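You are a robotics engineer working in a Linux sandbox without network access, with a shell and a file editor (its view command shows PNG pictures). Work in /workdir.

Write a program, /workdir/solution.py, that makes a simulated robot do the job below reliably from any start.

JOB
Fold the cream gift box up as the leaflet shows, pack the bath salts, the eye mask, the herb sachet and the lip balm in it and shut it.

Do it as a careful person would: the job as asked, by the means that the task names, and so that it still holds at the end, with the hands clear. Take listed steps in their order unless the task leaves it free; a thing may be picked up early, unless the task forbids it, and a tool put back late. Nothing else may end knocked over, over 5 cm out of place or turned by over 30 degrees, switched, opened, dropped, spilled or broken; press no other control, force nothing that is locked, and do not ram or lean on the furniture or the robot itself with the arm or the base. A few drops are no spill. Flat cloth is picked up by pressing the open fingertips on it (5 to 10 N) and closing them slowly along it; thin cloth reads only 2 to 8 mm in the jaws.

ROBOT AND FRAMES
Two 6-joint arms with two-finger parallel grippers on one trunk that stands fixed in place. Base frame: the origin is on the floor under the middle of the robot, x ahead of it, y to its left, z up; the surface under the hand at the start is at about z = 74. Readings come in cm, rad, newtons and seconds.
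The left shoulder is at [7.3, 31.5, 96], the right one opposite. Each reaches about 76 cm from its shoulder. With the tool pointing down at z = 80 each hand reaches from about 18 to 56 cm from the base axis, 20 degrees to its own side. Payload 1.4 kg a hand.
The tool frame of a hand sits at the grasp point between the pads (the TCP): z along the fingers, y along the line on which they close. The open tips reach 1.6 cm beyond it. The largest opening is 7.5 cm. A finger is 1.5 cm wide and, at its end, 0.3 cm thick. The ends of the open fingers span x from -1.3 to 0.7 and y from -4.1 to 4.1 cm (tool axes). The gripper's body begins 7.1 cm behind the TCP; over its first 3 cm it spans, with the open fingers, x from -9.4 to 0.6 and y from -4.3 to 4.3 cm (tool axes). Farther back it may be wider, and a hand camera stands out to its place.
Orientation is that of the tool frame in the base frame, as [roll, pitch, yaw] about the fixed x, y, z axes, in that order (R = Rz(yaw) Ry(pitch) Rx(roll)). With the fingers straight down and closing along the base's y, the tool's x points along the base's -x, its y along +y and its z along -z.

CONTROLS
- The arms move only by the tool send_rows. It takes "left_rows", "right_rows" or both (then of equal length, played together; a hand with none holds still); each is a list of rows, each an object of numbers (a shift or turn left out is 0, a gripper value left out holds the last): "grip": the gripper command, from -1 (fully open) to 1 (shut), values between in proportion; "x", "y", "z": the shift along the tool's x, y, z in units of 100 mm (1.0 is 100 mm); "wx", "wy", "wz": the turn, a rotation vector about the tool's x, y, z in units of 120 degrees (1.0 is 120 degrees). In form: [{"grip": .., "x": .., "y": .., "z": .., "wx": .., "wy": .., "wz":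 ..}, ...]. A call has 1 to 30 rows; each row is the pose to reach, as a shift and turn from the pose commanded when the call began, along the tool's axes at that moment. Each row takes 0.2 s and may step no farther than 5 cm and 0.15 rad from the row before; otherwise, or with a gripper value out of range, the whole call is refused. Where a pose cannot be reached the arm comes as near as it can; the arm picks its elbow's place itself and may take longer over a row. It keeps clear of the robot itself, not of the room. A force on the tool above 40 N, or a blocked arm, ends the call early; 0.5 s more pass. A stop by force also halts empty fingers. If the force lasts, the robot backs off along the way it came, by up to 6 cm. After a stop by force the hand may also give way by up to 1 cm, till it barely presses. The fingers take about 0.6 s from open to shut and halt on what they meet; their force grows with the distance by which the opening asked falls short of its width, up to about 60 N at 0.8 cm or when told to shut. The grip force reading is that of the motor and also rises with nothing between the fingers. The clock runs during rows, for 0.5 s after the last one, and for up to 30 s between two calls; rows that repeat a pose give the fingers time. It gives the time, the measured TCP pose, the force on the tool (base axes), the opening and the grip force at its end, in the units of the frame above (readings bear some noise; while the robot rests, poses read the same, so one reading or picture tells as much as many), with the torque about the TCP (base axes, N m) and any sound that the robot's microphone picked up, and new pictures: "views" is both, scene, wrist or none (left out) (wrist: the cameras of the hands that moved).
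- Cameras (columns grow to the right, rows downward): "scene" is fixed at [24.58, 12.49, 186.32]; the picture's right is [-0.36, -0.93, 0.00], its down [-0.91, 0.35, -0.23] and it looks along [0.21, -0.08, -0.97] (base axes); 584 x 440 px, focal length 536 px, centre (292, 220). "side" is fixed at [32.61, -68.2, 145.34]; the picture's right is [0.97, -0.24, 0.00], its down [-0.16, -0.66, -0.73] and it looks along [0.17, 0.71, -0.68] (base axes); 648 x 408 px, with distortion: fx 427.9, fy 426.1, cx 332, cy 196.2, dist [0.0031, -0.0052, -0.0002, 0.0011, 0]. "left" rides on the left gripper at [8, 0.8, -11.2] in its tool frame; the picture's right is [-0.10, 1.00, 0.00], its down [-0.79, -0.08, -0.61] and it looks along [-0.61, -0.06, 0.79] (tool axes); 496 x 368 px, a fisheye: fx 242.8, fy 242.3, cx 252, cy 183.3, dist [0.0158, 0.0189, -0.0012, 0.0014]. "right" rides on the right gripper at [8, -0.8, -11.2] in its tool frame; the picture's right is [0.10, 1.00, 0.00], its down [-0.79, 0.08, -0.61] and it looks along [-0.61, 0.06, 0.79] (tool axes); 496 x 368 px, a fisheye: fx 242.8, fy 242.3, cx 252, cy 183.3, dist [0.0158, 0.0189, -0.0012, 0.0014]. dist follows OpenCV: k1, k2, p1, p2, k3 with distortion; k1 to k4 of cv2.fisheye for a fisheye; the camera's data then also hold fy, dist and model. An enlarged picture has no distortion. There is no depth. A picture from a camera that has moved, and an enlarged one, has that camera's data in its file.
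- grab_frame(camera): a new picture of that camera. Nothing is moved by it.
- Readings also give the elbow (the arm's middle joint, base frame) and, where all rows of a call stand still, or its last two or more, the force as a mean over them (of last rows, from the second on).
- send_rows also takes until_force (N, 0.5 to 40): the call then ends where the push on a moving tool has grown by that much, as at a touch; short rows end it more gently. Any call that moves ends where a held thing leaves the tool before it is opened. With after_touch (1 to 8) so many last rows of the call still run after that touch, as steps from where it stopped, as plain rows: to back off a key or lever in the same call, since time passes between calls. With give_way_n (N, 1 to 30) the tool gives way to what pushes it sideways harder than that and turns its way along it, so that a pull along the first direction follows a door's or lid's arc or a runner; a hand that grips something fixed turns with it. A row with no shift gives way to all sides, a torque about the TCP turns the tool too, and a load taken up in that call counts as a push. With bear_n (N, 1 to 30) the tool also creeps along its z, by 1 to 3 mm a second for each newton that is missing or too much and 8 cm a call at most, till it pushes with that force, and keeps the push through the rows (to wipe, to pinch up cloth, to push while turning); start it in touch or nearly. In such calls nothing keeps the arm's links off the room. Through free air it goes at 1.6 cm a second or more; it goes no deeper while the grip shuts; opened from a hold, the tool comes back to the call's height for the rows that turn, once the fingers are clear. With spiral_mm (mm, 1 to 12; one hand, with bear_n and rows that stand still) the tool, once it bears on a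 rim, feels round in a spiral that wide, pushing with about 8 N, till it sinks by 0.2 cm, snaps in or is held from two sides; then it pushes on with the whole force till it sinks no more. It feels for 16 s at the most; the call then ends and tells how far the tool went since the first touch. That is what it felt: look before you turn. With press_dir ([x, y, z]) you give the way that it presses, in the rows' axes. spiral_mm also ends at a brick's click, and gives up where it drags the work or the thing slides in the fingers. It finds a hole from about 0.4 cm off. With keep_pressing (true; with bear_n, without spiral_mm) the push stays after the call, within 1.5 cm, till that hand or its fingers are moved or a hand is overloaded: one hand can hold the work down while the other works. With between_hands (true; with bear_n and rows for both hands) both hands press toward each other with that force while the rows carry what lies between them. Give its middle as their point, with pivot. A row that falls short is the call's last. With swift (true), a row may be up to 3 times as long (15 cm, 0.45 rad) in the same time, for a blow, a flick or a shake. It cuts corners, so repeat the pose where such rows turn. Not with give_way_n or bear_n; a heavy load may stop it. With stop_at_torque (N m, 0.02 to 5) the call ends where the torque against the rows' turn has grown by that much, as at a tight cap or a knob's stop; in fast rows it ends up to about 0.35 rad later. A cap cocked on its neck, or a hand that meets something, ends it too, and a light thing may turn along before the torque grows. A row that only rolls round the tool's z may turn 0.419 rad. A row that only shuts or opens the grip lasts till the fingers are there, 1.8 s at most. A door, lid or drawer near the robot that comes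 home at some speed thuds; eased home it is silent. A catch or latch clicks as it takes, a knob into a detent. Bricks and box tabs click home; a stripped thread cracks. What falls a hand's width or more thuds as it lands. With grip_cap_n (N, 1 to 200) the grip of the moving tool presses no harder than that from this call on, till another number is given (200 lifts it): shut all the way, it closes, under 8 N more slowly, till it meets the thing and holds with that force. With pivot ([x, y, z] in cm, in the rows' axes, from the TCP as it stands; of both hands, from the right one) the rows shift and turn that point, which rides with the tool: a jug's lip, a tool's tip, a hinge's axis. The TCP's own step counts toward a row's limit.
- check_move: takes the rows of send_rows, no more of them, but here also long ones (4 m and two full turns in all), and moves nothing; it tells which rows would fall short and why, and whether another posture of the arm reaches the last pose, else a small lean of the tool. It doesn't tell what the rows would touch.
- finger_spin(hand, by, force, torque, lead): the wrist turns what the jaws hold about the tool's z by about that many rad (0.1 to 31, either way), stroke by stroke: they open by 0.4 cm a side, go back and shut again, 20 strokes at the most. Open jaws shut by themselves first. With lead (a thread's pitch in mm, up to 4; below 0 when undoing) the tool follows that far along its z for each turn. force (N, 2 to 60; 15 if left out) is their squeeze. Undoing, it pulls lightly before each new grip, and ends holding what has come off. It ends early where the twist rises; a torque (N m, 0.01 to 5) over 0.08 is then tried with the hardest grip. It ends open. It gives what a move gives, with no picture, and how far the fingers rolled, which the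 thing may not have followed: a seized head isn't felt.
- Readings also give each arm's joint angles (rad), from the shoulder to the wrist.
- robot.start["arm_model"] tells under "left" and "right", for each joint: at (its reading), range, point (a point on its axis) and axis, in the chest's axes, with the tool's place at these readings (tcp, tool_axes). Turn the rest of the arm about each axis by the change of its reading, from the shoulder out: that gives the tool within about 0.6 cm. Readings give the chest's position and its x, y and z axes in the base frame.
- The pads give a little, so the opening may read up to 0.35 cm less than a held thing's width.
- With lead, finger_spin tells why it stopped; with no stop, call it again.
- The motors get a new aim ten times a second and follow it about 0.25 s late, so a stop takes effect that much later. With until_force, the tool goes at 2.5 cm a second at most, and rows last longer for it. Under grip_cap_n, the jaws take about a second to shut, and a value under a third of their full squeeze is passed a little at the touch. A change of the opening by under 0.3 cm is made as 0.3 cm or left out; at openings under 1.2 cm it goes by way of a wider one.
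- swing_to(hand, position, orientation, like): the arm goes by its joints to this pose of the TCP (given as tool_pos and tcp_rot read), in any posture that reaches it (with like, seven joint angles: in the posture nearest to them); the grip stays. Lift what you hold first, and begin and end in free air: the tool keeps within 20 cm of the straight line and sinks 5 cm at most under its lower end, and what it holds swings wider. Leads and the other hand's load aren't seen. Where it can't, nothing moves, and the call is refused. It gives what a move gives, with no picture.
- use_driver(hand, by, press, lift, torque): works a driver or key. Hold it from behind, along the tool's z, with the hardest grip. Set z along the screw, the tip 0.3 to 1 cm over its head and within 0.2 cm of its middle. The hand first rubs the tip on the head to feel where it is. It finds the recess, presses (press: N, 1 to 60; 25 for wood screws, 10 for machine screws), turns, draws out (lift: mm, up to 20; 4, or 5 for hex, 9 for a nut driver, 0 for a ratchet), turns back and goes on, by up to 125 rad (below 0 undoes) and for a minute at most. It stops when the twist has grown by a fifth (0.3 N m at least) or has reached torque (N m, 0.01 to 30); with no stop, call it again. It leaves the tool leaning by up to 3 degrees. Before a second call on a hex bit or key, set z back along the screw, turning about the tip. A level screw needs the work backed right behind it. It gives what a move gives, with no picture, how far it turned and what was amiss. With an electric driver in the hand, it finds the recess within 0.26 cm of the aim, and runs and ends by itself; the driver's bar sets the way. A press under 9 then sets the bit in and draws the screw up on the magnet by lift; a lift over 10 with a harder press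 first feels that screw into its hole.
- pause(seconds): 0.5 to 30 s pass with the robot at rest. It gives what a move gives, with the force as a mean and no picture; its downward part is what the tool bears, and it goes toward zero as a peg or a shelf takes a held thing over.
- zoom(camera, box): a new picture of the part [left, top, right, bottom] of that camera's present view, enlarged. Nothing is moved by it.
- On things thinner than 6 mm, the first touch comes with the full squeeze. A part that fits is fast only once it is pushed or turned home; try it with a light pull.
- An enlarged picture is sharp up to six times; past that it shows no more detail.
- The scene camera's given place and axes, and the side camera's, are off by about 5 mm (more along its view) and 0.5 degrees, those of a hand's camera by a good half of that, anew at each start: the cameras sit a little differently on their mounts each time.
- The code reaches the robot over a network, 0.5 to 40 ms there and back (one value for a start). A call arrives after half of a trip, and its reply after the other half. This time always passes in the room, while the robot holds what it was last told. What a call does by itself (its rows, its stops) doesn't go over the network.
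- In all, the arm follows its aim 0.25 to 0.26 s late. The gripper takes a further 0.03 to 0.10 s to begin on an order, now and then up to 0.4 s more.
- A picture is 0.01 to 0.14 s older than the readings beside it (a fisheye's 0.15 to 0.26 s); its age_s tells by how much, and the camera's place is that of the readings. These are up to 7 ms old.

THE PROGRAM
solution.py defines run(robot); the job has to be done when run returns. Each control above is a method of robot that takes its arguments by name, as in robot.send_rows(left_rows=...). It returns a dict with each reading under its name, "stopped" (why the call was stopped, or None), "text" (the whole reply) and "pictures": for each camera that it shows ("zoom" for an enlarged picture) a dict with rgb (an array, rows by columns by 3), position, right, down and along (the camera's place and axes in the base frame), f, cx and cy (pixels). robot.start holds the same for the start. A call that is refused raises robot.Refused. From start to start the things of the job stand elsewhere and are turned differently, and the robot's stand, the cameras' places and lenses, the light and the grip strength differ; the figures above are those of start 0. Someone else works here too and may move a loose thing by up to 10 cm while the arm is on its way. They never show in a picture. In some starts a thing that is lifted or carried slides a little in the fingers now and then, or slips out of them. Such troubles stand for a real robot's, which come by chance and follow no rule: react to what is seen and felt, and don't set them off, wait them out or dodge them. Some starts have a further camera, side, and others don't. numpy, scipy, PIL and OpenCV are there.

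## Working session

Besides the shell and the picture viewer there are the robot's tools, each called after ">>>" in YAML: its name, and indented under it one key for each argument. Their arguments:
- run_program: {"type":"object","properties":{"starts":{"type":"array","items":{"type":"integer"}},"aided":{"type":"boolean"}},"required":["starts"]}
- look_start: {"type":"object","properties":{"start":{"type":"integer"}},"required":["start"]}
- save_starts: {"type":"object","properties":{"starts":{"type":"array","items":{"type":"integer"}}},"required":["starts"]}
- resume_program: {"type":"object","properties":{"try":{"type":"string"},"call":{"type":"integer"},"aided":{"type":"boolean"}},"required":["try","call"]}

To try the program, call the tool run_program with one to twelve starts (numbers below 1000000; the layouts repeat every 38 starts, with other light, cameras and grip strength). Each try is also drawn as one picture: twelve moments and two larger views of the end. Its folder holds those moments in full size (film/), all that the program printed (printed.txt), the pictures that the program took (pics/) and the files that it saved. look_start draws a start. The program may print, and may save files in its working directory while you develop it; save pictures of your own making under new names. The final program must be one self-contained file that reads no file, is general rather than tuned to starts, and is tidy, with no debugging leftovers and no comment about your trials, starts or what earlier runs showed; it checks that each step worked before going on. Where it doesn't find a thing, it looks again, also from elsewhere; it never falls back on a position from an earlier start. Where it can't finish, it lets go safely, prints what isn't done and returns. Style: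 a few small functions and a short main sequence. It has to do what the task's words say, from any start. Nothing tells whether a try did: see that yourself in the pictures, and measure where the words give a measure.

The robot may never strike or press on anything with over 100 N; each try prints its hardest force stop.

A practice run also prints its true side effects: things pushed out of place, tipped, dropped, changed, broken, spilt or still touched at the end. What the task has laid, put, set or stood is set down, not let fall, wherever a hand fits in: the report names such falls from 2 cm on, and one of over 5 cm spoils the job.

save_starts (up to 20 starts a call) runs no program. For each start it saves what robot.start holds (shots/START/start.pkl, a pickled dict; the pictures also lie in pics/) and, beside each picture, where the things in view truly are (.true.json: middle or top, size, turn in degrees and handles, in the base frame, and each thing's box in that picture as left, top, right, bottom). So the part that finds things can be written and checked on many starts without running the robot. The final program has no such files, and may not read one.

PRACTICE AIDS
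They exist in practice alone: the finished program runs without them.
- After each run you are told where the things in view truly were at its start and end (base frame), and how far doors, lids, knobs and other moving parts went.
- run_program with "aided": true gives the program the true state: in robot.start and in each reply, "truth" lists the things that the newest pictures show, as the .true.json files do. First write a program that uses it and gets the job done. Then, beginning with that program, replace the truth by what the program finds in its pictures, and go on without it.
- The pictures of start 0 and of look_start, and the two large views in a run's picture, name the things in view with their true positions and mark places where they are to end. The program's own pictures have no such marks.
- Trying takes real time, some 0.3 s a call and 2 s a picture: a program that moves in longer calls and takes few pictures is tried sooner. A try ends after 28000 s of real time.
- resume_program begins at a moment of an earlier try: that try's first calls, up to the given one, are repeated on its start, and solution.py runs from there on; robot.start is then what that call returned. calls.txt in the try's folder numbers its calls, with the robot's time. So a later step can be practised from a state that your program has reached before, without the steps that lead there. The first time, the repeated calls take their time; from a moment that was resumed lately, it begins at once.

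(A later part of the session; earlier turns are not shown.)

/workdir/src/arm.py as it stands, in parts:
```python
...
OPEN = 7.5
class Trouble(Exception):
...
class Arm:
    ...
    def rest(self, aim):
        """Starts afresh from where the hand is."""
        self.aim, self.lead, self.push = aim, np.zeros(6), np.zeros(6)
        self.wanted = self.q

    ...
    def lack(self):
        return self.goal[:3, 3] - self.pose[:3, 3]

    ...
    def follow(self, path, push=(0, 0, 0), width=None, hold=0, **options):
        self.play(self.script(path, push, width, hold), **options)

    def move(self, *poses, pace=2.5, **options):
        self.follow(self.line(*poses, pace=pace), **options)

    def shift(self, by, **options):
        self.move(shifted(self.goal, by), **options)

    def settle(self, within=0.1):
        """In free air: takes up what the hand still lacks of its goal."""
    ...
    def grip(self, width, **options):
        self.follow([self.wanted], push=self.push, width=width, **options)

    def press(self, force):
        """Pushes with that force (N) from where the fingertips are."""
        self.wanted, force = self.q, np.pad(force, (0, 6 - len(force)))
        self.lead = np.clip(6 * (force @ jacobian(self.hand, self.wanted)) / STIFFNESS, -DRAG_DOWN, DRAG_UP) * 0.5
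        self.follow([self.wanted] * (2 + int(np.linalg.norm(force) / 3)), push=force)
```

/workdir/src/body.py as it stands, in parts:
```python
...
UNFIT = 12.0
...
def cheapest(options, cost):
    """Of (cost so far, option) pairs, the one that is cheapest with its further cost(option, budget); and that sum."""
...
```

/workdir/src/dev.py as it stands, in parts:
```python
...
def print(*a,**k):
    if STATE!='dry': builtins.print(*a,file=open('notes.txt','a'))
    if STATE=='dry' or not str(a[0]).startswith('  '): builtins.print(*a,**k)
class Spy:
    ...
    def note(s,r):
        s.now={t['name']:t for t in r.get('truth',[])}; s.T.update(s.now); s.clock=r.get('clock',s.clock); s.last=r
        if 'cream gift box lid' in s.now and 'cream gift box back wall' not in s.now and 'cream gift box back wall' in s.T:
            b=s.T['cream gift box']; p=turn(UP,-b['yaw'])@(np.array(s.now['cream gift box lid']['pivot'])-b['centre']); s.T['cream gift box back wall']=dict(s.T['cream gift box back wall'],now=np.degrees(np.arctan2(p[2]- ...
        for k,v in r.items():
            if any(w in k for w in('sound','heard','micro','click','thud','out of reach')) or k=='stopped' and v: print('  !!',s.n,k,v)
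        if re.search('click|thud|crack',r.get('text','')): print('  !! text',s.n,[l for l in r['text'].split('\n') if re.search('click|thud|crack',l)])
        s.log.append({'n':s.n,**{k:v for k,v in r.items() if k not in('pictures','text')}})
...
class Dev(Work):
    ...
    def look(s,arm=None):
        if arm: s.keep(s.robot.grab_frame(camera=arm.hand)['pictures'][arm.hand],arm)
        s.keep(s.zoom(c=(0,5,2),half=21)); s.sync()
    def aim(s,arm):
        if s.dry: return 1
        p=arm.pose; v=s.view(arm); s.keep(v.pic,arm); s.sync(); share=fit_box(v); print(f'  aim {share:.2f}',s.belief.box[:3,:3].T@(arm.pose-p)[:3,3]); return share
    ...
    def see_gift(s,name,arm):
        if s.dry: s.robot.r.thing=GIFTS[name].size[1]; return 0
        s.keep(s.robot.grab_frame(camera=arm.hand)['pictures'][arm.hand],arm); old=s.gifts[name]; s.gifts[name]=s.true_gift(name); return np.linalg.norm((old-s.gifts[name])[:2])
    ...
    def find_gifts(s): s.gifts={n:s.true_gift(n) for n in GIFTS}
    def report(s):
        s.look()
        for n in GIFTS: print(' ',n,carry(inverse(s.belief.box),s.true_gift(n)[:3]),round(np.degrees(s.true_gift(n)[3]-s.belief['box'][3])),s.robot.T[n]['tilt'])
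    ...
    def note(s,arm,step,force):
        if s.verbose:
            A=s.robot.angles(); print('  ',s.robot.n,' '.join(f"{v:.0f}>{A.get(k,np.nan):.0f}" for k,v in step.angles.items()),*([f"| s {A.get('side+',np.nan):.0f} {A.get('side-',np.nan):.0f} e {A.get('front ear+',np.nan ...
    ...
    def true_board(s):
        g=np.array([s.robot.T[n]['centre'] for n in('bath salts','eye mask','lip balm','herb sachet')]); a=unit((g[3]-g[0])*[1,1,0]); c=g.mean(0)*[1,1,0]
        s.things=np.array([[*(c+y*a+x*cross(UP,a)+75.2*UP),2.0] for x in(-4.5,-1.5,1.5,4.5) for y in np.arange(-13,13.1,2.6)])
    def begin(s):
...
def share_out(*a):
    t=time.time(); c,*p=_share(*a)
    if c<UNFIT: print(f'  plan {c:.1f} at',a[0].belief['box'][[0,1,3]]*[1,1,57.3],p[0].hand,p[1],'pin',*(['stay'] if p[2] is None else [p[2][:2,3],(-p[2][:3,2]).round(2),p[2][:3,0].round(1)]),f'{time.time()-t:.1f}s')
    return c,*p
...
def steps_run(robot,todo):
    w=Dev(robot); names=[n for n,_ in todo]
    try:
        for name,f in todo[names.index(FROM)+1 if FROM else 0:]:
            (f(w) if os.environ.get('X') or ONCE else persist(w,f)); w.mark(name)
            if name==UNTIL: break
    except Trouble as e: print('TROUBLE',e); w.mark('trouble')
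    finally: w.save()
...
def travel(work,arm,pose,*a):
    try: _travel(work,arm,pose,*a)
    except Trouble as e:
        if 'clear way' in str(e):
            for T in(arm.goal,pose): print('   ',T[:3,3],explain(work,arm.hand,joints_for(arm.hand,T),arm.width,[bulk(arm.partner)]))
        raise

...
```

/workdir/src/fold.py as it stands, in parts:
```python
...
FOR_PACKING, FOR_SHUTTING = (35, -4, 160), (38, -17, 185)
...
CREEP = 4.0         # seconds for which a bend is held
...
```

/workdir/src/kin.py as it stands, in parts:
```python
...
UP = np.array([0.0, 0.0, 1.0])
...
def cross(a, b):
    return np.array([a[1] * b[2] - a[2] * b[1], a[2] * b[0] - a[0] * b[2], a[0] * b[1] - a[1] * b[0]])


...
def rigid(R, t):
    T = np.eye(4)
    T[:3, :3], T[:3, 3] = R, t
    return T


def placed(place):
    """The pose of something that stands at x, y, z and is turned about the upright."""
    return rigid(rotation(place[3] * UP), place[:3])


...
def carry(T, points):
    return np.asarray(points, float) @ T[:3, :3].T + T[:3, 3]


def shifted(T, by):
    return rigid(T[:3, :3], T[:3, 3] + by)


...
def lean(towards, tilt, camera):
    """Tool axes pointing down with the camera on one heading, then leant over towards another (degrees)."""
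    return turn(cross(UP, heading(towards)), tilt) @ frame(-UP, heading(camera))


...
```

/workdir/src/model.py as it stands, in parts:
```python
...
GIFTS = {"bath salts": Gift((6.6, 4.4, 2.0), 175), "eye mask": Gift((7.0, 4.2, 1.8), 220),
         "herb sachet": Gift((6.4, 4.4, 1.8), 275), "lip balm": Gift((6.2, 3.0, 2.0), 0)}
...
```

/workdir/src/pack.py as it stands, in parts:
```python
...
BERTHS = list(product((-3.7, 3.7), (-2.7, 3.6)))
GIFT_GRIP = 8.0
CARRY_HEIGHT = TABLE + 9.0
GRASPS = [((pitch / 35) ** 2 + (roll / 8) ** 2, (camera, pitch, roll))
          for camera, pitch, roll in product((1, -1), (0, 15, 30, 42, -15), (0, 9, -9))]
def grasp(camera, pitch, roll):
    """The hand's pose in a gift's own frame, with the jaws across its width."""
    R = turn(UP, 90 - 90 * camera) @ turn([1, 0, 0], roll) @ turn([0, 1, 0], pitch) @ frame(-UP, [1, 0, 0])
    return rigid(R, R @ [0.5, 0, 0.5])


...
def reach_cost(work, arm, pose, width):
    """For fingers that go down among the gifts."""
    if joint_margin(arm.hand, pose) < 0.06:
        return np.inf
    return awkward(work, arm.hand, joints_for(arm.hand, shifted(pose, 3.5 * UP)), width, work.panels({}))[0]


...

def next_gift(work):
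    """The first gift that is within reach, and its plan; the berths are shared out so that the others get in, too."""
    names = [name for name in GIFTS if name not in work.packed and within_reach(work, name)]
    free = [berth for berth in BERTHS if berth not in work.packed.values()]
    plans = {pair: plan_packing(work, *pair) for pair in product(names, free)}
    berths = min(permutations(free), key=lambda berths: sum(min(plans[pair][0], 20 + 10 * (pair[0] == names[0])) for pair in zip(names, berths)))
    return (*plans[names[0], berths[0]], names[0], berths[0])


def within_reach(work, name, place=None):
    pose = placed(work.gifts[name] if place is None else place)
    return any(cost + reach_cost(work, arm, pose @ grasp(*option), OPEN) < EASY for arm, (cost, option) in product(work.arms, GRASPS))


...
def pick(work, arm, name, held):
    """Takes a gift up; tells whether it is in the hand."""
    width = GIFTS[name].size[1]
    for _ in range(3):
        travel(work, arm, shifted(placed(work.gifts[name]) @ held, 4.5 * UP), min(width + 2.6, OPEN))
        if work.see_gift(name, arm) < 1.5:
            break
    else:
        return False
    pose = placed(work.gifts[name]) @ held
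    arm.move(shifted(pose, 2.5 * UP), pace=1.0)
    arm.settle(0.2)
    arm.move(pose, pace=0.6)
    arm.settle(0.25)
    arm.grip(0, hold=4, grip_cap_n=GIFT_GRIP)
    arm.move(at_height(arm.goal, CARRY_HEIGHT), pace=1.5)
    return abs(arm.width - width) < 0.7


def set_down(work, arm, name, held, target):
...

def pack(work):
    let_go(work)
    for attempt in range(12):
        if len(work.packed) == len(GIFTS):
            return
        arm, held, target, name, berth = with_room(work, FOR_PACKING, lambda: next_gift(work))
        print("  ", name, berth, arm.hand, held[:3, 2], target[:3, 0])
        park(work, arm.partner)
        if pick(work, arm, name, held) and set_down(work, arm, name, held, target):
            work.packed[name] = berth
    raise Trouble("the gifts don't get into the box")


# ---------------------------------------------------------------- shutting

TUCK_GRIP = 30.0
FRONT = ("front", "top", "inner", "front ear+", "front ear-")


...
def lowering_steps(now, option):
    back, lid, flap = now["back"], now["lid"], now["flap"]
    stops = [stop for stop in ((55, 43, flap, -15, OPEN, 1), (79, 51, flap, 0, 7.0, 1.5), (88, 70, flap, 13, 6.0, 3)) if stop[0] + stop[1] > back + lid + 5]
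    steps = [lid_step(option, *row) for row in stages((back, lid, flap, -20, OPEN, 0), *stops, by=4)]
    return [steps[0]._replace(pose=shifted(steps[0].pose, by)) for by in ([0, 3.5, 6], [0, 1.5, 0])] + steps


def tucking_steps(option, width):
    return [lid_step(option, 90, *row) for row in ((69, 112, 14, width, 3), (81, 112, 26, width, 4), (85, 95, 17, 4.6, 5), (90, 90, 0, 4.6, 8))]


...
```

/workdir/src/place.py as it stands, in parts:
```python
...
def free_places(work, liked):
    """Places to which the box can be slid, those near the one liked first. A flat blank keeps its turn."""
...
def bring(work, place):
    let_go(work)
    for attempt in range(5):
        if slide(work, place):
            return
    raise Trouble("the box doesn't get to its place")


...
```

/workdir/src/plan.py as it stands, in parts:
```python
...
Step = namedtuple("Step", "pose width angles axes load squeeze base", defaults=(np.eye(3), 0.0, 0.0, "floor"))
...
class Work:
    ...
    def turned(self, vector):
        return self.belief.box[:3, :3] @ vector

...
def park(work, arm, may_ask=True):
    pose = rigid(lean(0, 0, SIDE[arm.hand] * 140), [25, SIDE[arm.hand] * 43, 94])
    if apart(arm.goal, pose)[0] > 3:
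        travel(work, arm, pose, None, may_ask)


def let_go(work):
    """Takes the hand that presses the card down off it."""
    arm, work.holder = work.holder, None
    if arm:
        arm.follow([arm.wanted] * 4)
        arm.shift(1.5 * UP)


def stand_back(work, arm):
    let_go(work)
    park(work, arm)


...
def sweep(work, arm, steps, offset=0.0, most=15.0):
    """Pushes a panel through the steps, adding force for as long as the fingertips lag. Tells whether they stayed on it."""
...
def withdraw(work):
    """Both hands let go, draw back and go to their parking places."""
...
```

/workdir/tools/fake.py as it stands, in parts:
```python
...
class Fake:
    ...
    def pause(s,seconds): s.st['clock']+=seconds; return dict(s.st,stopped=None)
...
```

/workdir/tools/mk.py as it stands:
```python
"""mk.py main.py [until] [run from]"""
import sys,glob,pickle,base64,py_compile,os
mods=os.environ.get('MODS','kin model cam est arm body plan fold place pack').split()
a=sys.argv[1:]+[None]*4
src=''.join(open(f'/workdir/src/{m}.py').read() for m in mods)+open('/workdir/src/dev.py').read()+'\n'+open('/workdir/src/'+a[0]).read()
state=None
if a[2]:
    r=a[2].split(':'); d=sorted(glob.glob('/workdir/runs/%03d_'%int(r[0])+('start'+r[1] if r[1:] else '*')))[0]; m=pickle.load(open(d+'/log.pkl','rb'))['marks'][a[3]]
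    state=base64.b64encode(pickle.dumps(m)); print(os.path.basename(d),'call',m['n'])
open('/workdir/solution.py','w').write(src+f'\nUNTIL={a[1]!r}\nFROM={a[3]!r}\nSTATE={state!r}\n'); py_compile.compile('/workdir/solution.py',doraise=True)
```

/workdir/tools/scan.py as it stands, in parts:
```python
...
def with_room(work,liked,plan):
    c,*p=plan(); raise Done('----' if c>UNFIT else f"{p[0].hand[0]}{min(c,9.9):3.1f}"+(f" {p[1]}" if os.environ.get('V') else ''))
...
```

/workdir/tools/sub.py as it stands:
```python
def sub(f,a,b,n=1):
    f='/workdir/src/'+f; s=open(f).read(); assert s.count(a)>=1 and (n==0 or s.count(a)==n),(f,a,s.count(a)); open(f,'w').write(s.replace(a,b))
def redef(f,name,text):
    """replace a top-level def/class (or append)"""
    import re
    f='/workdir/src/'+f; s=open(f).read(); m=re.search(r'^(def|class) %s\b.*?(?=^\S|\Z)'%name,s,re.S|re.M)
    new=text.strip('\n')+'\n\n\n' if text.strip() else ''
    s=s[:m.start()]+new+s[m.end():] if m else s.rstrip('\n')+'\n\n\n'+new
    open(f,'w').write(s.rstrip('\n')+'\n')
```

View /tmp/m.png

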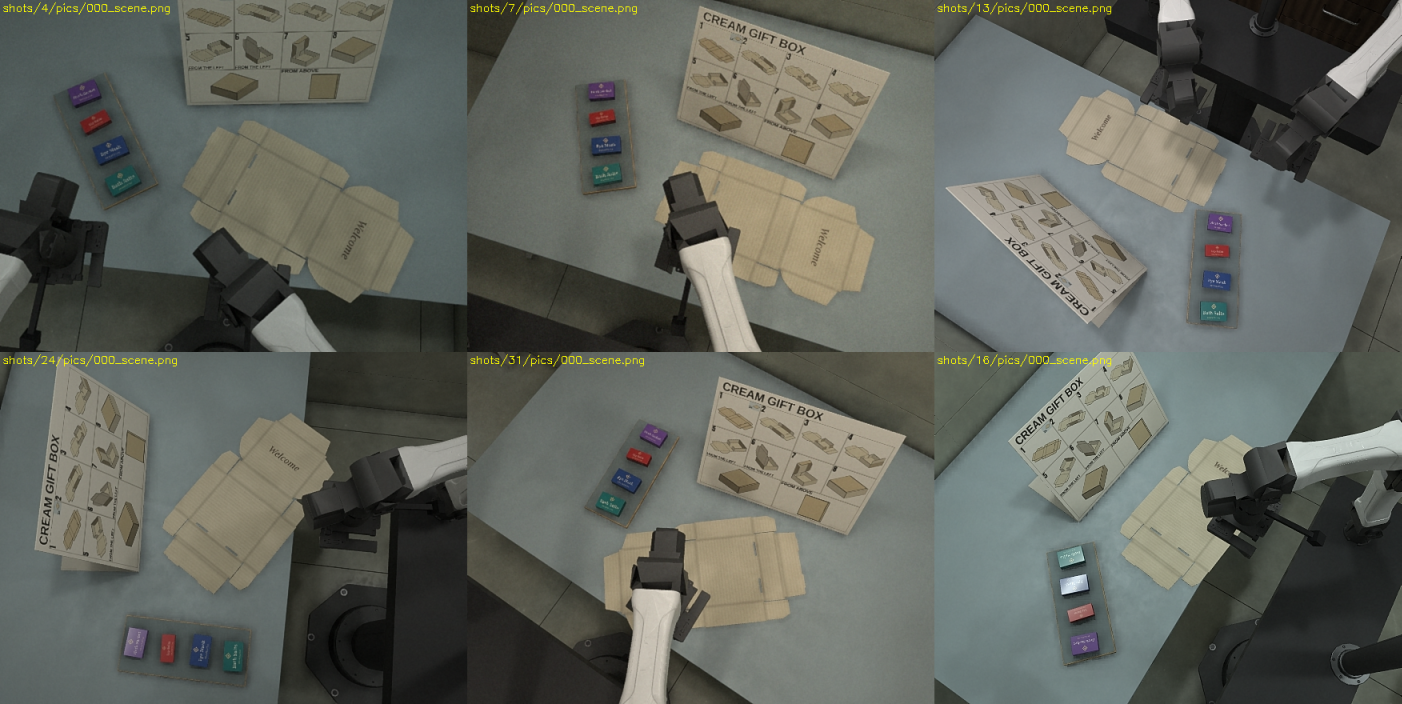

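```bash
cd /workdir && export OMP_NUM_THREADS=1 OPENBLAS_NUM_THREADS=1 && python3 - <<'E'
import sys; sys.path.insert(0,'tools')
from sub import *
redef('pack.py','tuck','')
redef('pack.py','shut','''
def tuck_in(work, arm, option):
    """The jaws pinch the tuck flap under, steer it behind the front wall, and press the lid home."""
    if np.linalg.norm(arm.lack) > 1.8:
        raise Trouble("the lid catches on the walls")
    arm.grip(0, hold=4, grip_cap_n=TUCK_GRIP)
    work.note(arm, tucking_steps(option, 3)[0], np.array([arm.width]))
    if not 1.0 < arm.width < 4.0:
        raise Trouble("the jaws miss the tuck flap")
    first, *rest = tucking_steps(option, arm.width)
    sweep(work, arm, [first])
    if arm.lack[2] < -1.6:
        raise Trouble("the tuck flap catches on the front wall")
    sweep(work, arm, rest)
    arm.press(work.turned([0, -5, -11]))
    work.robot.pause(seconds=CREEP)
    work.note(arm, rest[-1], np.array([arm.width]))
    arm.follow([arm.wanted] * 3)
    arm.shift(7 * UP)


def shut(work):
    def keys(option):
        return tucking_steps(option, 3.0)[::2] + lowering_steps(work.belief.angles, option)[::4]

    options = [((pitch / 25) ** 2 + abs(spot) / 10, (spot, camera, pitch)) for spot, camera, pitch in product((0, -2, 2), (1, -1), (0, 12, -12, 24, -24))]
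    arm, option, stop = with_room(work, FOR_SHUTTING, lambda: share_out(work, options, keys, ("lid", "flap", *FRONT), choose_stop))
    stand_back(work, arm)
    travel(work, arm.partner, work.belief.box @ shifted(stop, [0, -1.5, 0]), 0)
    work.aim(arm.partner)
    arm.partner.move(work.belief.box @ stop, pace=0.5)
    travel(work, arm, work.belief.box @ lowering_steps(work.belief.angles, option)[0].pose, OPEN)
    work.aim(arm)
    steps = lowering_steps(work.belief.angles, option)
    arm.move(*[work.belief.box @ step.pose for step in steps[:2]], pace=1.2)
    sweep(work, arm, steps[2:])
    tuck_in(work, arm, option)
    work.look(arm)
    withdraw(work)
    work.look()
''')
sub('pack.py',"((69, 112, 14, width, 3), (81, 112, 26, width, 4),","((81, 112, 26, width, 4),")
redef('pack.py','within_reach','''
def grasp_cost(work, place):
    return min(cost + reach_cost(work, arm, placed(place) @ grasp(*option), OPEN) for arm, (cost, option) in product(work.arms, GRASPS))


def draw_nearer(work, name):
    """Pulls a gift along the board with a fingertip, to where a hand can grip it."""
    def on_top(place, way, tilt, camera):
        return rigid(lean(way, tilt, way + camera), place[:3] + GIFTS[name].size[2] / 2 * UP)

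    def cost(option, budget):
        return max(reach_cost(work, option[0], on_top(place, *option[1:]), 0) for place in (here, there))

    here = work.gifts[name]
    there = min((np.array([*carry(work.board, [0, y, 0])[:2], *here[2:]]) for y in range(-11, 12, 2)),
                key=lambda place: grasp_cost(work, place) + abs(np.linalg.norm(place - here) - 6) / 8)
    best, lowest = cheapest([((tilt / 40) ** 2, (arm, way, tilt, camera)) for arm, way, tilt, camera
                             in product(work.arms, range(150, 211, 15), (25, 35, 45, 52, 58), (90, -90))], cost)
    if lowest > UNFIT:
        raise Trouble(f"the {name} is out of reach")
    arm, *posture = best
    park(work, arm.partner)
    if come_to(work, arm, name, lambda place: on_top(place, *posture), 0):
        start = on_top(work.gifts[name], *posture)
        arm.move(shifted(start, 1.0 * UP), pace=1.0)
        arm.settle(0.25)
        arm.move(start, pace=0.3, push=-GIFT_DRAG * UP, hold=1)
        work.note(arm, Step(start, 0, {}), arm.force)
        arm.move(on_top(there, *posture), pace=0.6, push=-GIFT_DRAG * UP)
        work.note(arm, Step(start, 0, {}), arm.force)
        arm.shift(4.5 * UP, pace=1.0)
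        work.gifts[name] = there
        work.see_gift(name, arm)
        print("  drawn", name, here, there, work.gifts[name], posture)


def come_to(work, arm, name, pose_at, width):
    """Brings a hand over a gift, following it if it has been moved. Tells whether it is there."""
    for _ in range(3):
        if reach_cost(work, arm, pose_at(work.gifts[name]), width) > UNFIT:
            break
        travel(work, arm, shifted(pose_at(work.gifts[name]), 4.5 * UP), width)
        if work.see_gift(name, arm) < 1.5:
            return True
    return False
''')
sub('pack.py',"""    for _ in range(3):
        travel(work, arm, shifted(placed(work.gifts[name]) @ held, 4.5 * UP), min(width + 2.6, OPEN))
        if work.see_gift(name, arm) < 1.5:
            break
    else:
        return False
""","""    if not come_to(work, arm, name, lambda place: placed(place) @ held, min(width + 2.6, OPEN)):
        return False
""")
sub('pack.py',"GIFT_GRIP = 8.0","GIFT_GRIP, GIFT_DRAG = 8.0, 2.5")
sub('pack.py','''def next_gift(work):
    """The first gift that is within reach, and its plan; the berths are shared out so that the others get in, too."""
    names = [name for name in GIFTS if name not in work.packed and within_reach(work, name)]
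''','''def next_gift(work, names):
    """The plan for the first of these gifts; the berths are shared out so that the others get in, too."""
''')
redef('pack.py','pack','''
def pack(work):
    let_go(work)
    for attempt in range(14):
        left = [name for name in GIFTS if name not in work.packed]
        near = [name for name in left if grasp_cost(work, work.gifts[name]) < 2.5]
        if not left:
            return
        if not near:
            draw_nearer(work, min(left, key=lambda name: work.gifts[name][0]))
            continue
        arm, held, target, name, berth = with_room(work, FOR_PACKING, lambda: next_gift(work, near))
        print("  ", name, berth, arm.hand, held[:3, 2], target[:3, 0])
        park(work, arm.partner)
        if pick(work, arm, name, held) and set_down(work, arm, name, held, target):
            work.packed[name] = berth
    raise Trouble("the gifts don't get into the box")
''')
sub('dev.py',"        s.things=np.array(","        s.board=rigid(np.column_stack([cross(a,UP),a,UP]),c+74*UP)\n        s.things=np.array(")
E
cat > src/e60.py <<'E'
def home(w): bring(w,next(free_places(w,(40,-10,175))))
TODO=[('begin',Dev.begin),('home',home),('pack',lambda w:(w.find_gifts(),pack(w),w.report()))]
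def run(robot): steps_run(robot,TODO)
ONCE=True
E
python3 tools/mk.py e60.py
```

```text
(no output)
```

>>> run_program:
  starts: [13,24,7,16]
  aided: true

```text
start 13: the program ran to its end; ended at 285 s after 166 calls; force stops 0; side effects: none; picture: runs/082_start13/film.png
truly, at the start (base frame, cm): cream gift box middle [43.2, -8.8, 74.1], turned -178.0 degrees; bath salts middle [74.2, 24.4, 76.2], turned 116.0 degrees; cream gift box inside top [43.2, -9.0, 74.3], turned -178.0 degrees; eye mask middle [67.0, 21.8, 76.1], turned 111.0 degrees; herb sachet middle [53.1, 15.7, 76.1], turned 110.0 degrees; lip balm middle [60.2, 18.4, 76.2], turned 117.0 degrees; cream gift box right side middle [32.1, -9.2, 74.1], turned to 0.0 degrees (shut 90.0, open 0.0); cream gift box right front ear middle [31.7, 1.3, 74.1], turned to -0.0 degrees (shut 90.0, open 0.0); cream gift box right back ear middle [32.4, -19.5, 74.1], turned to 0.0 degrees (shut 90.0, open 0.0); cream gift box front wall middle [42.8, 1.5, 74.1], turned to -0.0 degrees (shut 90.0, open 0.0); cream gift box back wall middle [43.5, -19.2, 74.1], turned to -0.0 degrees (shut 90.0, open 0.0); cream gift box inner wall middle [42.6, 7.1, 74.1], turned to 0.0 degrees (shut 90.0, open 0.0); cream gift box wall top middle [42.7, 4.3, 74.1], turned to -0.0 degrees (shut 90.0, open 0.0); cream gift box right lid wing middle [33.8, -29.7, 74.1], turned to 0.0 degrees (shut 90.0, open 0.0); cream gift box left side middle [54.3, -8.4, 74.1], turned to 0.0 degrees (shut 90.0, open 0.0); cream gift box lid middle [43.9, -29.0, 74.1], turned to 0.0 degrees (shut 90.0, open 0.0)
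truly, at the end (base frame, cm): cream gift box middle [41.3, -9.8, 74.1], turned -177.0 degrees; bath salts middle [74.2, 24.4, 76.2], turned 116.0 degrees; cream gift box inside top [41.3, -9.9, 74.3], turned -177.0 degrees; eye mask middle [67.0, 21.8, 76.1], turned 112.0 degrees; herb sachet middle [37.5, -6.7, 75.2], turned -178.0 degrees; lip balm middle [45.3, -6.3, 75.3], turned 180.0 degrees; gift board middle [63.7, 19.9, 74.6], turned 113.0 degrees; cream gift box left front ear middle [51.8, 1.2, 74.2], turned to 0.0 degrees (shut 90.0, open 0.0); cream gift box inner wall middle [40.5, 6.1, 74.2], turned to -0.0 degrees (shut 90.0, open 0.0); cream gift box wall top middle [40.6, 3.4, 74.2], turned to -0.0 degrees (shut 90.0, open 0.0); cream gift box front wall middle [40.8, 0.6, 74.2], turned to 0.0 degrees (shut 90.0, open 0.0); cream gift box right lid wing middle [32.2, -30.8, 74.2], turned to 0.0 degrees (shut 90.0, open 0.0); cream gift box lid flap middle [42.7, -39.4, 74.1], turned to 0.0 degrees (shut 90.0, open 0.0); cream gift box left side middle [52.4, -9.2, 74.2], turned to 0.0 degrees (shut 90.0, open 0.0); cream gift box lid middle [42.2, -30.0, 74.2], turned to -0.0 degrees (shut 90.0, open 0.0); cream gift box right back ear middle [30.7, -20.6, 74.2], turned to 0.0 degrees (shut 90.0, open 0.0)
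truly, parts that move: cream gift box right side turns from 90 (shut) to 0 (open) degrees: 0 at the start, 0 to 0 on the way, 0 at the end; cream gift box right front ear turns from 90 (shut) to 0 (open) degrees: -0 at the start, -0 to -0 on the way, 0 at the end; cream gift box right back ear turns from 90 (shut) to 0 (open) degrees: 0 at the start, 0 to 0 on the way, 0 at the end; cream gift box front wall turns from 90 (shut) to 0 (open) degrees: -0 at the start, -0 to -0 on the way, 0 at the end; cream gift box back wall turns from 90 (shut) to 0 (open) degrees: -0 at the start, -0 to -0 on the way, 0 at the end; cream gift box inner wall turns from 90 (shut) to 0 (open) degrees: 0 at the start, 0 to 0 on the way, -0 at the end; cream gift box wall top turns from 90 (shut) to 0 (open) degrees: -0 at the start, -0 to -0 on the way, -0 at the end; cream gift box right lid wing turns from 90 (shut) to 0 (open) degrees: 0 at the start, 0 to 0 on the way, 0 at the end
skip 0
left [ 10. -11.  39. -60. -12.  18.] [-0.07  0.21  0.06]
right [ 15.  49. -67.  81.  76.   4.] [-0.23  0.11 -0.45]
== begin call 20 t=44 real 30 box [43.2, -8.8, 74.1] -178.0 0 
== home call 30 t=57 real 47 box [41.2, -9.8, 74.2] -177.0 0 
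TROUBLE the gifts don't get into the box
== trouble call 166 t=285 real 236 box [41.3, -9.8, 74.1] -177.0 0 b=1

start 24: the program ran to its end; ended at 102 s after 63 calls; force stops 0; side effects: gift mask is still touched; gift mask does not stay where it was left; picture: runs/082_start24/film.png
truly, at the start (base frame, cm): cream gift box middle [53.6, -25.0, 74.1], turned 148.0 degrees; bath salts middle [50.0, 8.5, 76.2], turned -87.0 degrees; cream gift box inside top [53.5, -25.2, 74.3], turned 148.0 degrees; eye mask middle [57.6, 8.2, 76.1], turned -92.0 degrees; herb sachet middle [72.8, 8.2, 76.1], turned -93.0 degrees; lip balm middle [65.2, 8.6, 76.2], turned -86.0 degrees; cream gift box right back ear middle [38.7, -27.9, 74.1], turned to 0.0 degrees (shut 90.0, open 0.0); cream gift box right side middle [44.2, -19.1, 74.1], turned to 0.0 degrees (shut 90.0, open 0.0); cream gift box right lid wing middle [34.2, -37.1, 74.1], turned to 0.0 degrees (shut 90.0, open 0.0); cream gift box right front ear middle [49.8, -10.2, 74.1], turned to -0.0 degrees (shut 90.0, open 0.0); cream gift box back wall middle [48.1, -33.8, 74.1], turned to -0.0 degrees (shut 90.0, open 0.0); cream gift box lid middle [42.9, -42.2, 74.1], turned to -0.0 degrees (shut 90.0, open 0.0); cream gift box front wall middle [59.1, -16.2, 74.1], turned to -0.0 degrees (shut 90.0, open 0.0); cream gift box lid flap middle [37.9, -50.1, 74.1], turned to 0.0 degrees (shut 90.0, open 0.0); cream gift box wall top middle [60.6, -13.9, 74.1], turned to -0.0 degrees (shut 90.0, open 0.0)
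truly, at the end (base frame, cm): cream gift box middle [47.4, -22.6, 74.1], turned 153.0 degrees; bath salts middle [52.2, -22.2, 75.3], turned 154.0 degrees; cream gift box inside top [47.4, -22.7, 74.3], turned 153.0 degrees; eye mask middle [57.0, 8.4, 83.0], turned -93.0 degrees; herb sachet middle [72.8, 8.2, 76.1], turned -93.0 degrees; lip balm middle [65.2, 8.6, 76.2], turned -86.0 degrees; gift board middle [61.4, 8.6, 74.6], turned -90.0 degrees; cream gift box inner wall middle [54.8, -8.4, 74.2], turned to -0.0 degrees (shut 90.0, open 0.0); cream gift box right lid wing middle [29.0, -36.1, 74.1], turned to -0.0 degrees (shut 90.0, open 0.0); cream gift box wall top middle [53.5, -10.9, 74.2], turned to 0.0 degrees (shut 90.0, open 0.0); cream gift box lid flap middle [33.8, -48.8, 74.1], turned to 0.0 degrees (shut 90.0, open 0.0); cream gift box lid middle [38.1, -40.5, 74.1], turned to -0.0 degrees (shut 90.0, open 0.0); cream gift box right front ear middle [42.4, -8.1, 74.2], turned to 0.0 degrees (shut 90.0, open 0.0); cream gift box front wall middle [52.2, -13.3, 74.2], turned to 0.0 degrees (shut 90.0, open 0.0); cream gift box right back ear middle [32.8, -26.6, 74.2], turned to 0.0 degrees (shut 90.0, open 0.0); cream gift box back wall middle [42.7, -31.8, 74.1], turned to -0.0 degrees (shut 90.0, open 0.0)
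truly, parts that move: cream gift box right back ear turns from 90 (shut) to 0 (open) degrees: 0 at the start, 0 to 0 on the way, 0 at the end; cream gift box right side turns from 90 (shut) to 0 (open) degrees: 0 at the start, 0 to 0 on the way, 0 at the end; cream gift box right lid wing turns from 90 (shut) to 0 (open) degrees: 0 at the start, 0 to 0 on the way, -0 at the end; cream gift box right front ear turns from 90 (shut) to 0 (open) degrees: -0 at the start, -0 to -0 on the way, 0 at the end; cream gift box back wall turns from 90 (shut) to 0 (open) degrees: -0 at the start, -0 to -0 on the way, -0 at the end; cream gift box lid turns from 90 (shut) to 0 (open) degrees: -0 at the start, -0 to -0 on the way, -0 at the end; cream gift box front wall turns from 90 (shut) to 0 (open) degrees: -0 at the start, -0 to -0 on the way, 0 at the end; cream gift box lid flap turns from 90 (shut) to 0 (open) degrees: 0 at the start, 0 to 0 on the way, 0 at the end
skip 0
skip 1
skip 2
left [0. 0. 0. 0. 0. 0.] [0. 0. 0.]
right [ -9.  11. -23.  27. -14. -14.] [-0.03  0.17 -0.36]
== begin call 13 t=26 real 18 box [53.6, -25.0, 74.1] 148.0 0 
== home call 23 t=39 real 34 box [47.4, -22.6, 74.2] 153.0 0 
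TROUBLE the left arm finds no clear way
== trouble call 63 t=102 real 97 box [47.4, -22.6, 74.1] 153.0 0

start 7: the program ran to its end; ended at 293 s after 166 calls; force stops 0; side effects: none; picture: runs/082_start7/film.png
truly, at the start (base frame, cm): cream gift box middle [51.0, -16.0, 74.1], turned 176.0 degrees; bath salts middle [51.1, 16.9, 76.2], turned -62.0 degrees; cream gift box inside top [51.0, -16.2, 74.3], turned 176.0 degrees; eye mask middle [58.2, 19.8, 76.1], turned -67.0 degrees; herb sachet middle [71.9, 26.2, 76.1], turned -68.0 degrees; lip balm middle [64.9, 23.4, 76.2], turned -61.0 degrees; cream gift box right side middle [40.0, -15.2, 74.1], turned to 0.0 degrees (shut 90.0, open 0.0); cream gift box right front ear middle [40.7, -4.7, 74.1], turned to -0.0 degrees (shut 90.0, open 0.0); cream gift box right back ear middle [39.2, -25.5, 74.1], turned to 0.0 degrees (shut 90.0, open 0.0); cream gift box front wall middle [51.8, -5.6, 74.1], turned to -0.0 degrees (shut 90.0, open 0.0); cream gift box wall top middle [52.0, -2.9, 74.1], turned to -0.0 degrees (shut 90.0, open 0.0); cream gift box inner wall middle [52.2, -0.1, 74.1], turned to 0.0 degrees (shut 90.0, open 0.0); cream gift box back wall middle [50.3, -26.3, 74.1], turned to -0.0 degrees (shut 90.0, open 0.0); cream gift box right lid wing middle [39.5, -35.8, 74.1], turned to 0.0 degrees (shut 90.0, open 0.0); cream gift box lid middle [49.6, -36.2, 74.1], turned to 0.0 degrees (shut 90.0, open 0.0); cream gift box left side middle [62.1, -16.8, 74.1], turned to 0.0 degrees (shut 90.0, open 0.0)
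truly, at the end (base frame, cm): cream gift box middle [42.2, -10.7, 74.1], turned -176.0 degrees; bath salts middle [38.4, -8.3, 75.3], turned 4.0 degrees; cream gift box inside top [42.2, -10.9, 74.3], turned -176.0 degrees; eye mask middle [45.0, -7.7, 76.2], turned 2.0 degrees; herb sachet middle [69.9, 25.8, 76.1], turned -69.0 degrees; lip balm middle [37.9, -14.5, 75.3], turned 1.0 degrees; gift board middle [61.4, 21.7, 74.6], turned -65.0 degrees; cream gift box left front ear middle [52.6, 0.5, 74.2], turned to 0.0 degrees (shut 90.0, open 0.0); cream gift box inner wall middle [41.2, 5.2, 74.2], turned to -0.0 degrees (shut 90.0, open 0.0); cream gift box wall top middle [41.4, 2.4, 74.2], turned to 0.0 degrees (shut 90.0, open 0.0); cream gift box right lid wing middle [33.4, -31.8, 74.2], turned to 0.0 degrees (shut 90.0, open 0.0); cream gift box front wall middle [41.5, -0.3, 74.2], turned to 0.1 degrees (shut 90.0, open 0.0); cream gift box lid flap middle [44.0, -40.3, 74.1], turned to 0.0 degrees (shut 90.0, open 0.0); cream gift box left side middle [53.3, -10.0, 74.2], turned to 0.0 degrees (shut 90.0, open 0.0); cream gift box lid middle [43.4, -30.9, 74.2], turned to -0.0 degrees (shut 90.0, open 0.0); cream gift box right back ear middle [31.7, -21.7, 74.2], turned to 0.0 degrees (shut 90.0, open 0.0)
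truly, parts that move: cream gift box right side turns from 90 (shut) to 0 (open) degrees: 0 at the start, 0 to 0 on the way, 0 at the end; cream gift box right front ear turns from 90 (shut) to 0 (open) degrees: -0 at the start, -0 to -0 on the way, 0 at the end; cream gift box right back ear turns from 90 (shut) to 0 (open) degrees: 0 at the start, 0 to 0 on the way, 0 at the end; cream gift box front wall turns from 90 (shut) to 0 (open) degrees: -0 at the start, -0 to 0.1 on the way, 0.1 at the end; cream gift box wall top turns from 90 (shut) to 0 (open) degrees: -0 at the start, -0 to -0 on the way, 0 at the end; cream gift box inner wall turns from 90 (shut) to 0 (open) degrees: 0 at the start, 0 to 0 on the way, -0 at the end; cream gift box back wall turns from 90 (shut) to 0 (open) degrees: -0 at the start, -0 to -0 on the way, 0 at the end; cream gift box right lid wing turns from 90 (shut) to 0 (open) degrees: 0 at the start, 0 to 0 on the way, 0 at the end
skip 0
skip 1
skip 2
left [0. 0. 0. 0. 0. 0.] [0. 0. 0.]
right [ 12. -24.  31. -37.  23.  -8.] [-0.06 -0.12  0.06]
== begin call 13 t=24 real 17 box [51.0, -16.0, 74.1] 176.0 0 
== home call 23 t=39 real 37 box [42.2, -10.6, 74.2] -177.0 0 
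TROUBLE the gifts don't get into the box
== trouble call 166 t=293 real 265 box [42.2, -10.7, 74.1] -176.0 0 b=1

start 16: the program ran to its end; ended at 71 s after 37 calls; force stops 0; side effects: gift mask is still touched; picture: runs/082_start16/film.png
truly, at the start (base frame, cm): cream gift box middle [45.7, -14.6, 74.1], turned 173.0 degrees; bath salts middle [65.8, 10.7, 76.2], turned 49.0 degrees; cream gift box inside top [45.6, -14.8, 74.3], turned 173.0 degrees; eye mask middle [60.7, 16.2, 76.1], turned 44.0 degrees; herb sachet middle [49.8, 26.8, 76.1], turned 43.0 degrees; lip balm middle [54.9, 21.3, 76.2], turned 50.0 degrees; cream gift box right side middle [34.6, -13.4, 74.1], turned to -0.0 degrees (shut 90.0, open 0.0); cream gift box right front ear middle [35.8, -3.0, 74.1], turned to -0.0 degrees (shut 90.0, open 0.0); cream gift box right back ear middle [33.5, -23.6, 74.1], turned to 0.0 degrees (shut 90.0, open 0.0); cream gift box front wall middle [46.8, -4.3, 74.1], turned to -0.0 degrees (shut 90.0, open 0.0); cream gift box wall top middle [47.2, -1.6, 74.1], turned to -0.0 degrees (shut 90.0, open 0.0); cream gift box inner wall middle [47.5, 1.2, 74.1], turned to 0.0 degrees (shut 90.0, open 0.0); cream gift box back wall middle [44.5, -25.0, 74.1], turned to -0.0 degrees (shut 90.0, open 0.0); cream gift box right lid wing middle [33.3, -33.9, 74.1], turned to 0.0 degrees (shut 90.0, open 0.0); cream gift box lid middle [43.4, -34.7, 74.1], turned to 0.0 degrees (shut 90.0, open 0.0); cream gift box left side middle [56.7, -15.9, 74.1], turned to 0.0 degrees (shut 90.0, open 0.0)
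truly, at the end (base frame, cm): cream gift box middle [41.3, -10.9, 74.2], turned 177.0 degrees; bath salts middle [65.8, 10.7, 76.2], turned 49.0 degrees; cream gift box inside top [41.3, -11.0, 74.3], turned 177.0 degrees; eye mask middle [61.2, 15.8, 84.4], turned 45.0 degrees; herb sachet middle [49.8, 26.8, 76.1], turned 43.0 degrees; lip balm middle [54.9, 21.3, 76.2], turned 50.0 degrees; gift board middle [57.7, 18.6, 74.6], turned 46.0 degrees; cream gift box left front ear middle [52.9, -1.0, 74.2], turned to 0.0 degrees (shut 90.0, open 0.0); cream gift box inner wall middle [42.2, 5.0, 74.2], turned to 0.0 degrees (shut 90.0, open 0.0); cream gift box wall top middle [42.0, 2.3, 74.2], turned to 0.0 degrees (shut 90.0, open 0.0); cream gift box right lid wing middle [30.0, -30.8, 74.2], turned to 0.0 degrees (shut 90.0, open 0.0); cream gift box lid flap middle [39.6, -40.4, 74.1], turned to 0.0 degrees (shut 90.0, open 0.0); cream gift box front wall middle [41.9, -0.5, 74.2], turned to 0.0 degrees (shut 90.0, open 0.0); cream gift box lid middle [40.1, -31.1, 74.2], turned to -0.0 degrees (shut 90.0, open 0.0); cream gift box left side middle [52.4, -11.5, 74.2], turned to 0.0 degrees (shut 90.0, open 0.0); cream gift box right back ear middle [29.6, -20.5, 74.2], turned to 0.0 degrees (shut 90.0, open 0.0)
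truly, parts that move: cream gift box right side turns from 90 (shut) to 0 (open) degrees: -0 at the start, -0 to -0 on the way, 0 at the end; cream gift box right front ear turns from 90 (shut) to 0 (open) degrees: -0 at the start, -0 to -0 on the way, 0 at the end; cream gift box right back ear turns from 90 (shut) to 0 (open) degrees: 0 at the start, 0 to 0 on the way, 0 at the end; cream gift box front wall turns from 90 (shut) to 0 (open) degrees: -0 at the start, -0 to -0 on the way, 0 at the end; cream gift box wall top turns from 90 (shut) to 0 (open) degrees: -0 at the start, -0 to -0 on the way, 0 at the end; cream gift box inner wall turns from 90 (shut) to 0 (open) degrees: 0 at the start, 0 to 0 on the way, 0 at the end; cream gift box back wall turns from 90 (shut) to 0 (open) degrees: -0 at the start, -0 to -0 on the way, 0 at the end; cream gift box right lid wing turns from 90 (shut) to 0 (open) degrees: 0 at the start, 0 to 0 on the way, 0 at the end
skip 0
skip 2
left [  1.  17. -10.  11.  34. -27.] [ 0.13 -0.03  0.24]
right [  4. -13.  14. -19.  16.  45.] [ 0.11 -0.17 -0.03]
== begin call 17 t=38 real 25 box [45.7, -14.6, 74.1] 173.0 0 
== home call 27 t=51 real 41 box [41.3, -10.9, 74.2] 177.0 0 
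TROUBLE the left arm finds no clear way
== trouble call 37 t=71 real 60 box [41.3, -10.9, 74.2] 177.0 0 b=-1
```

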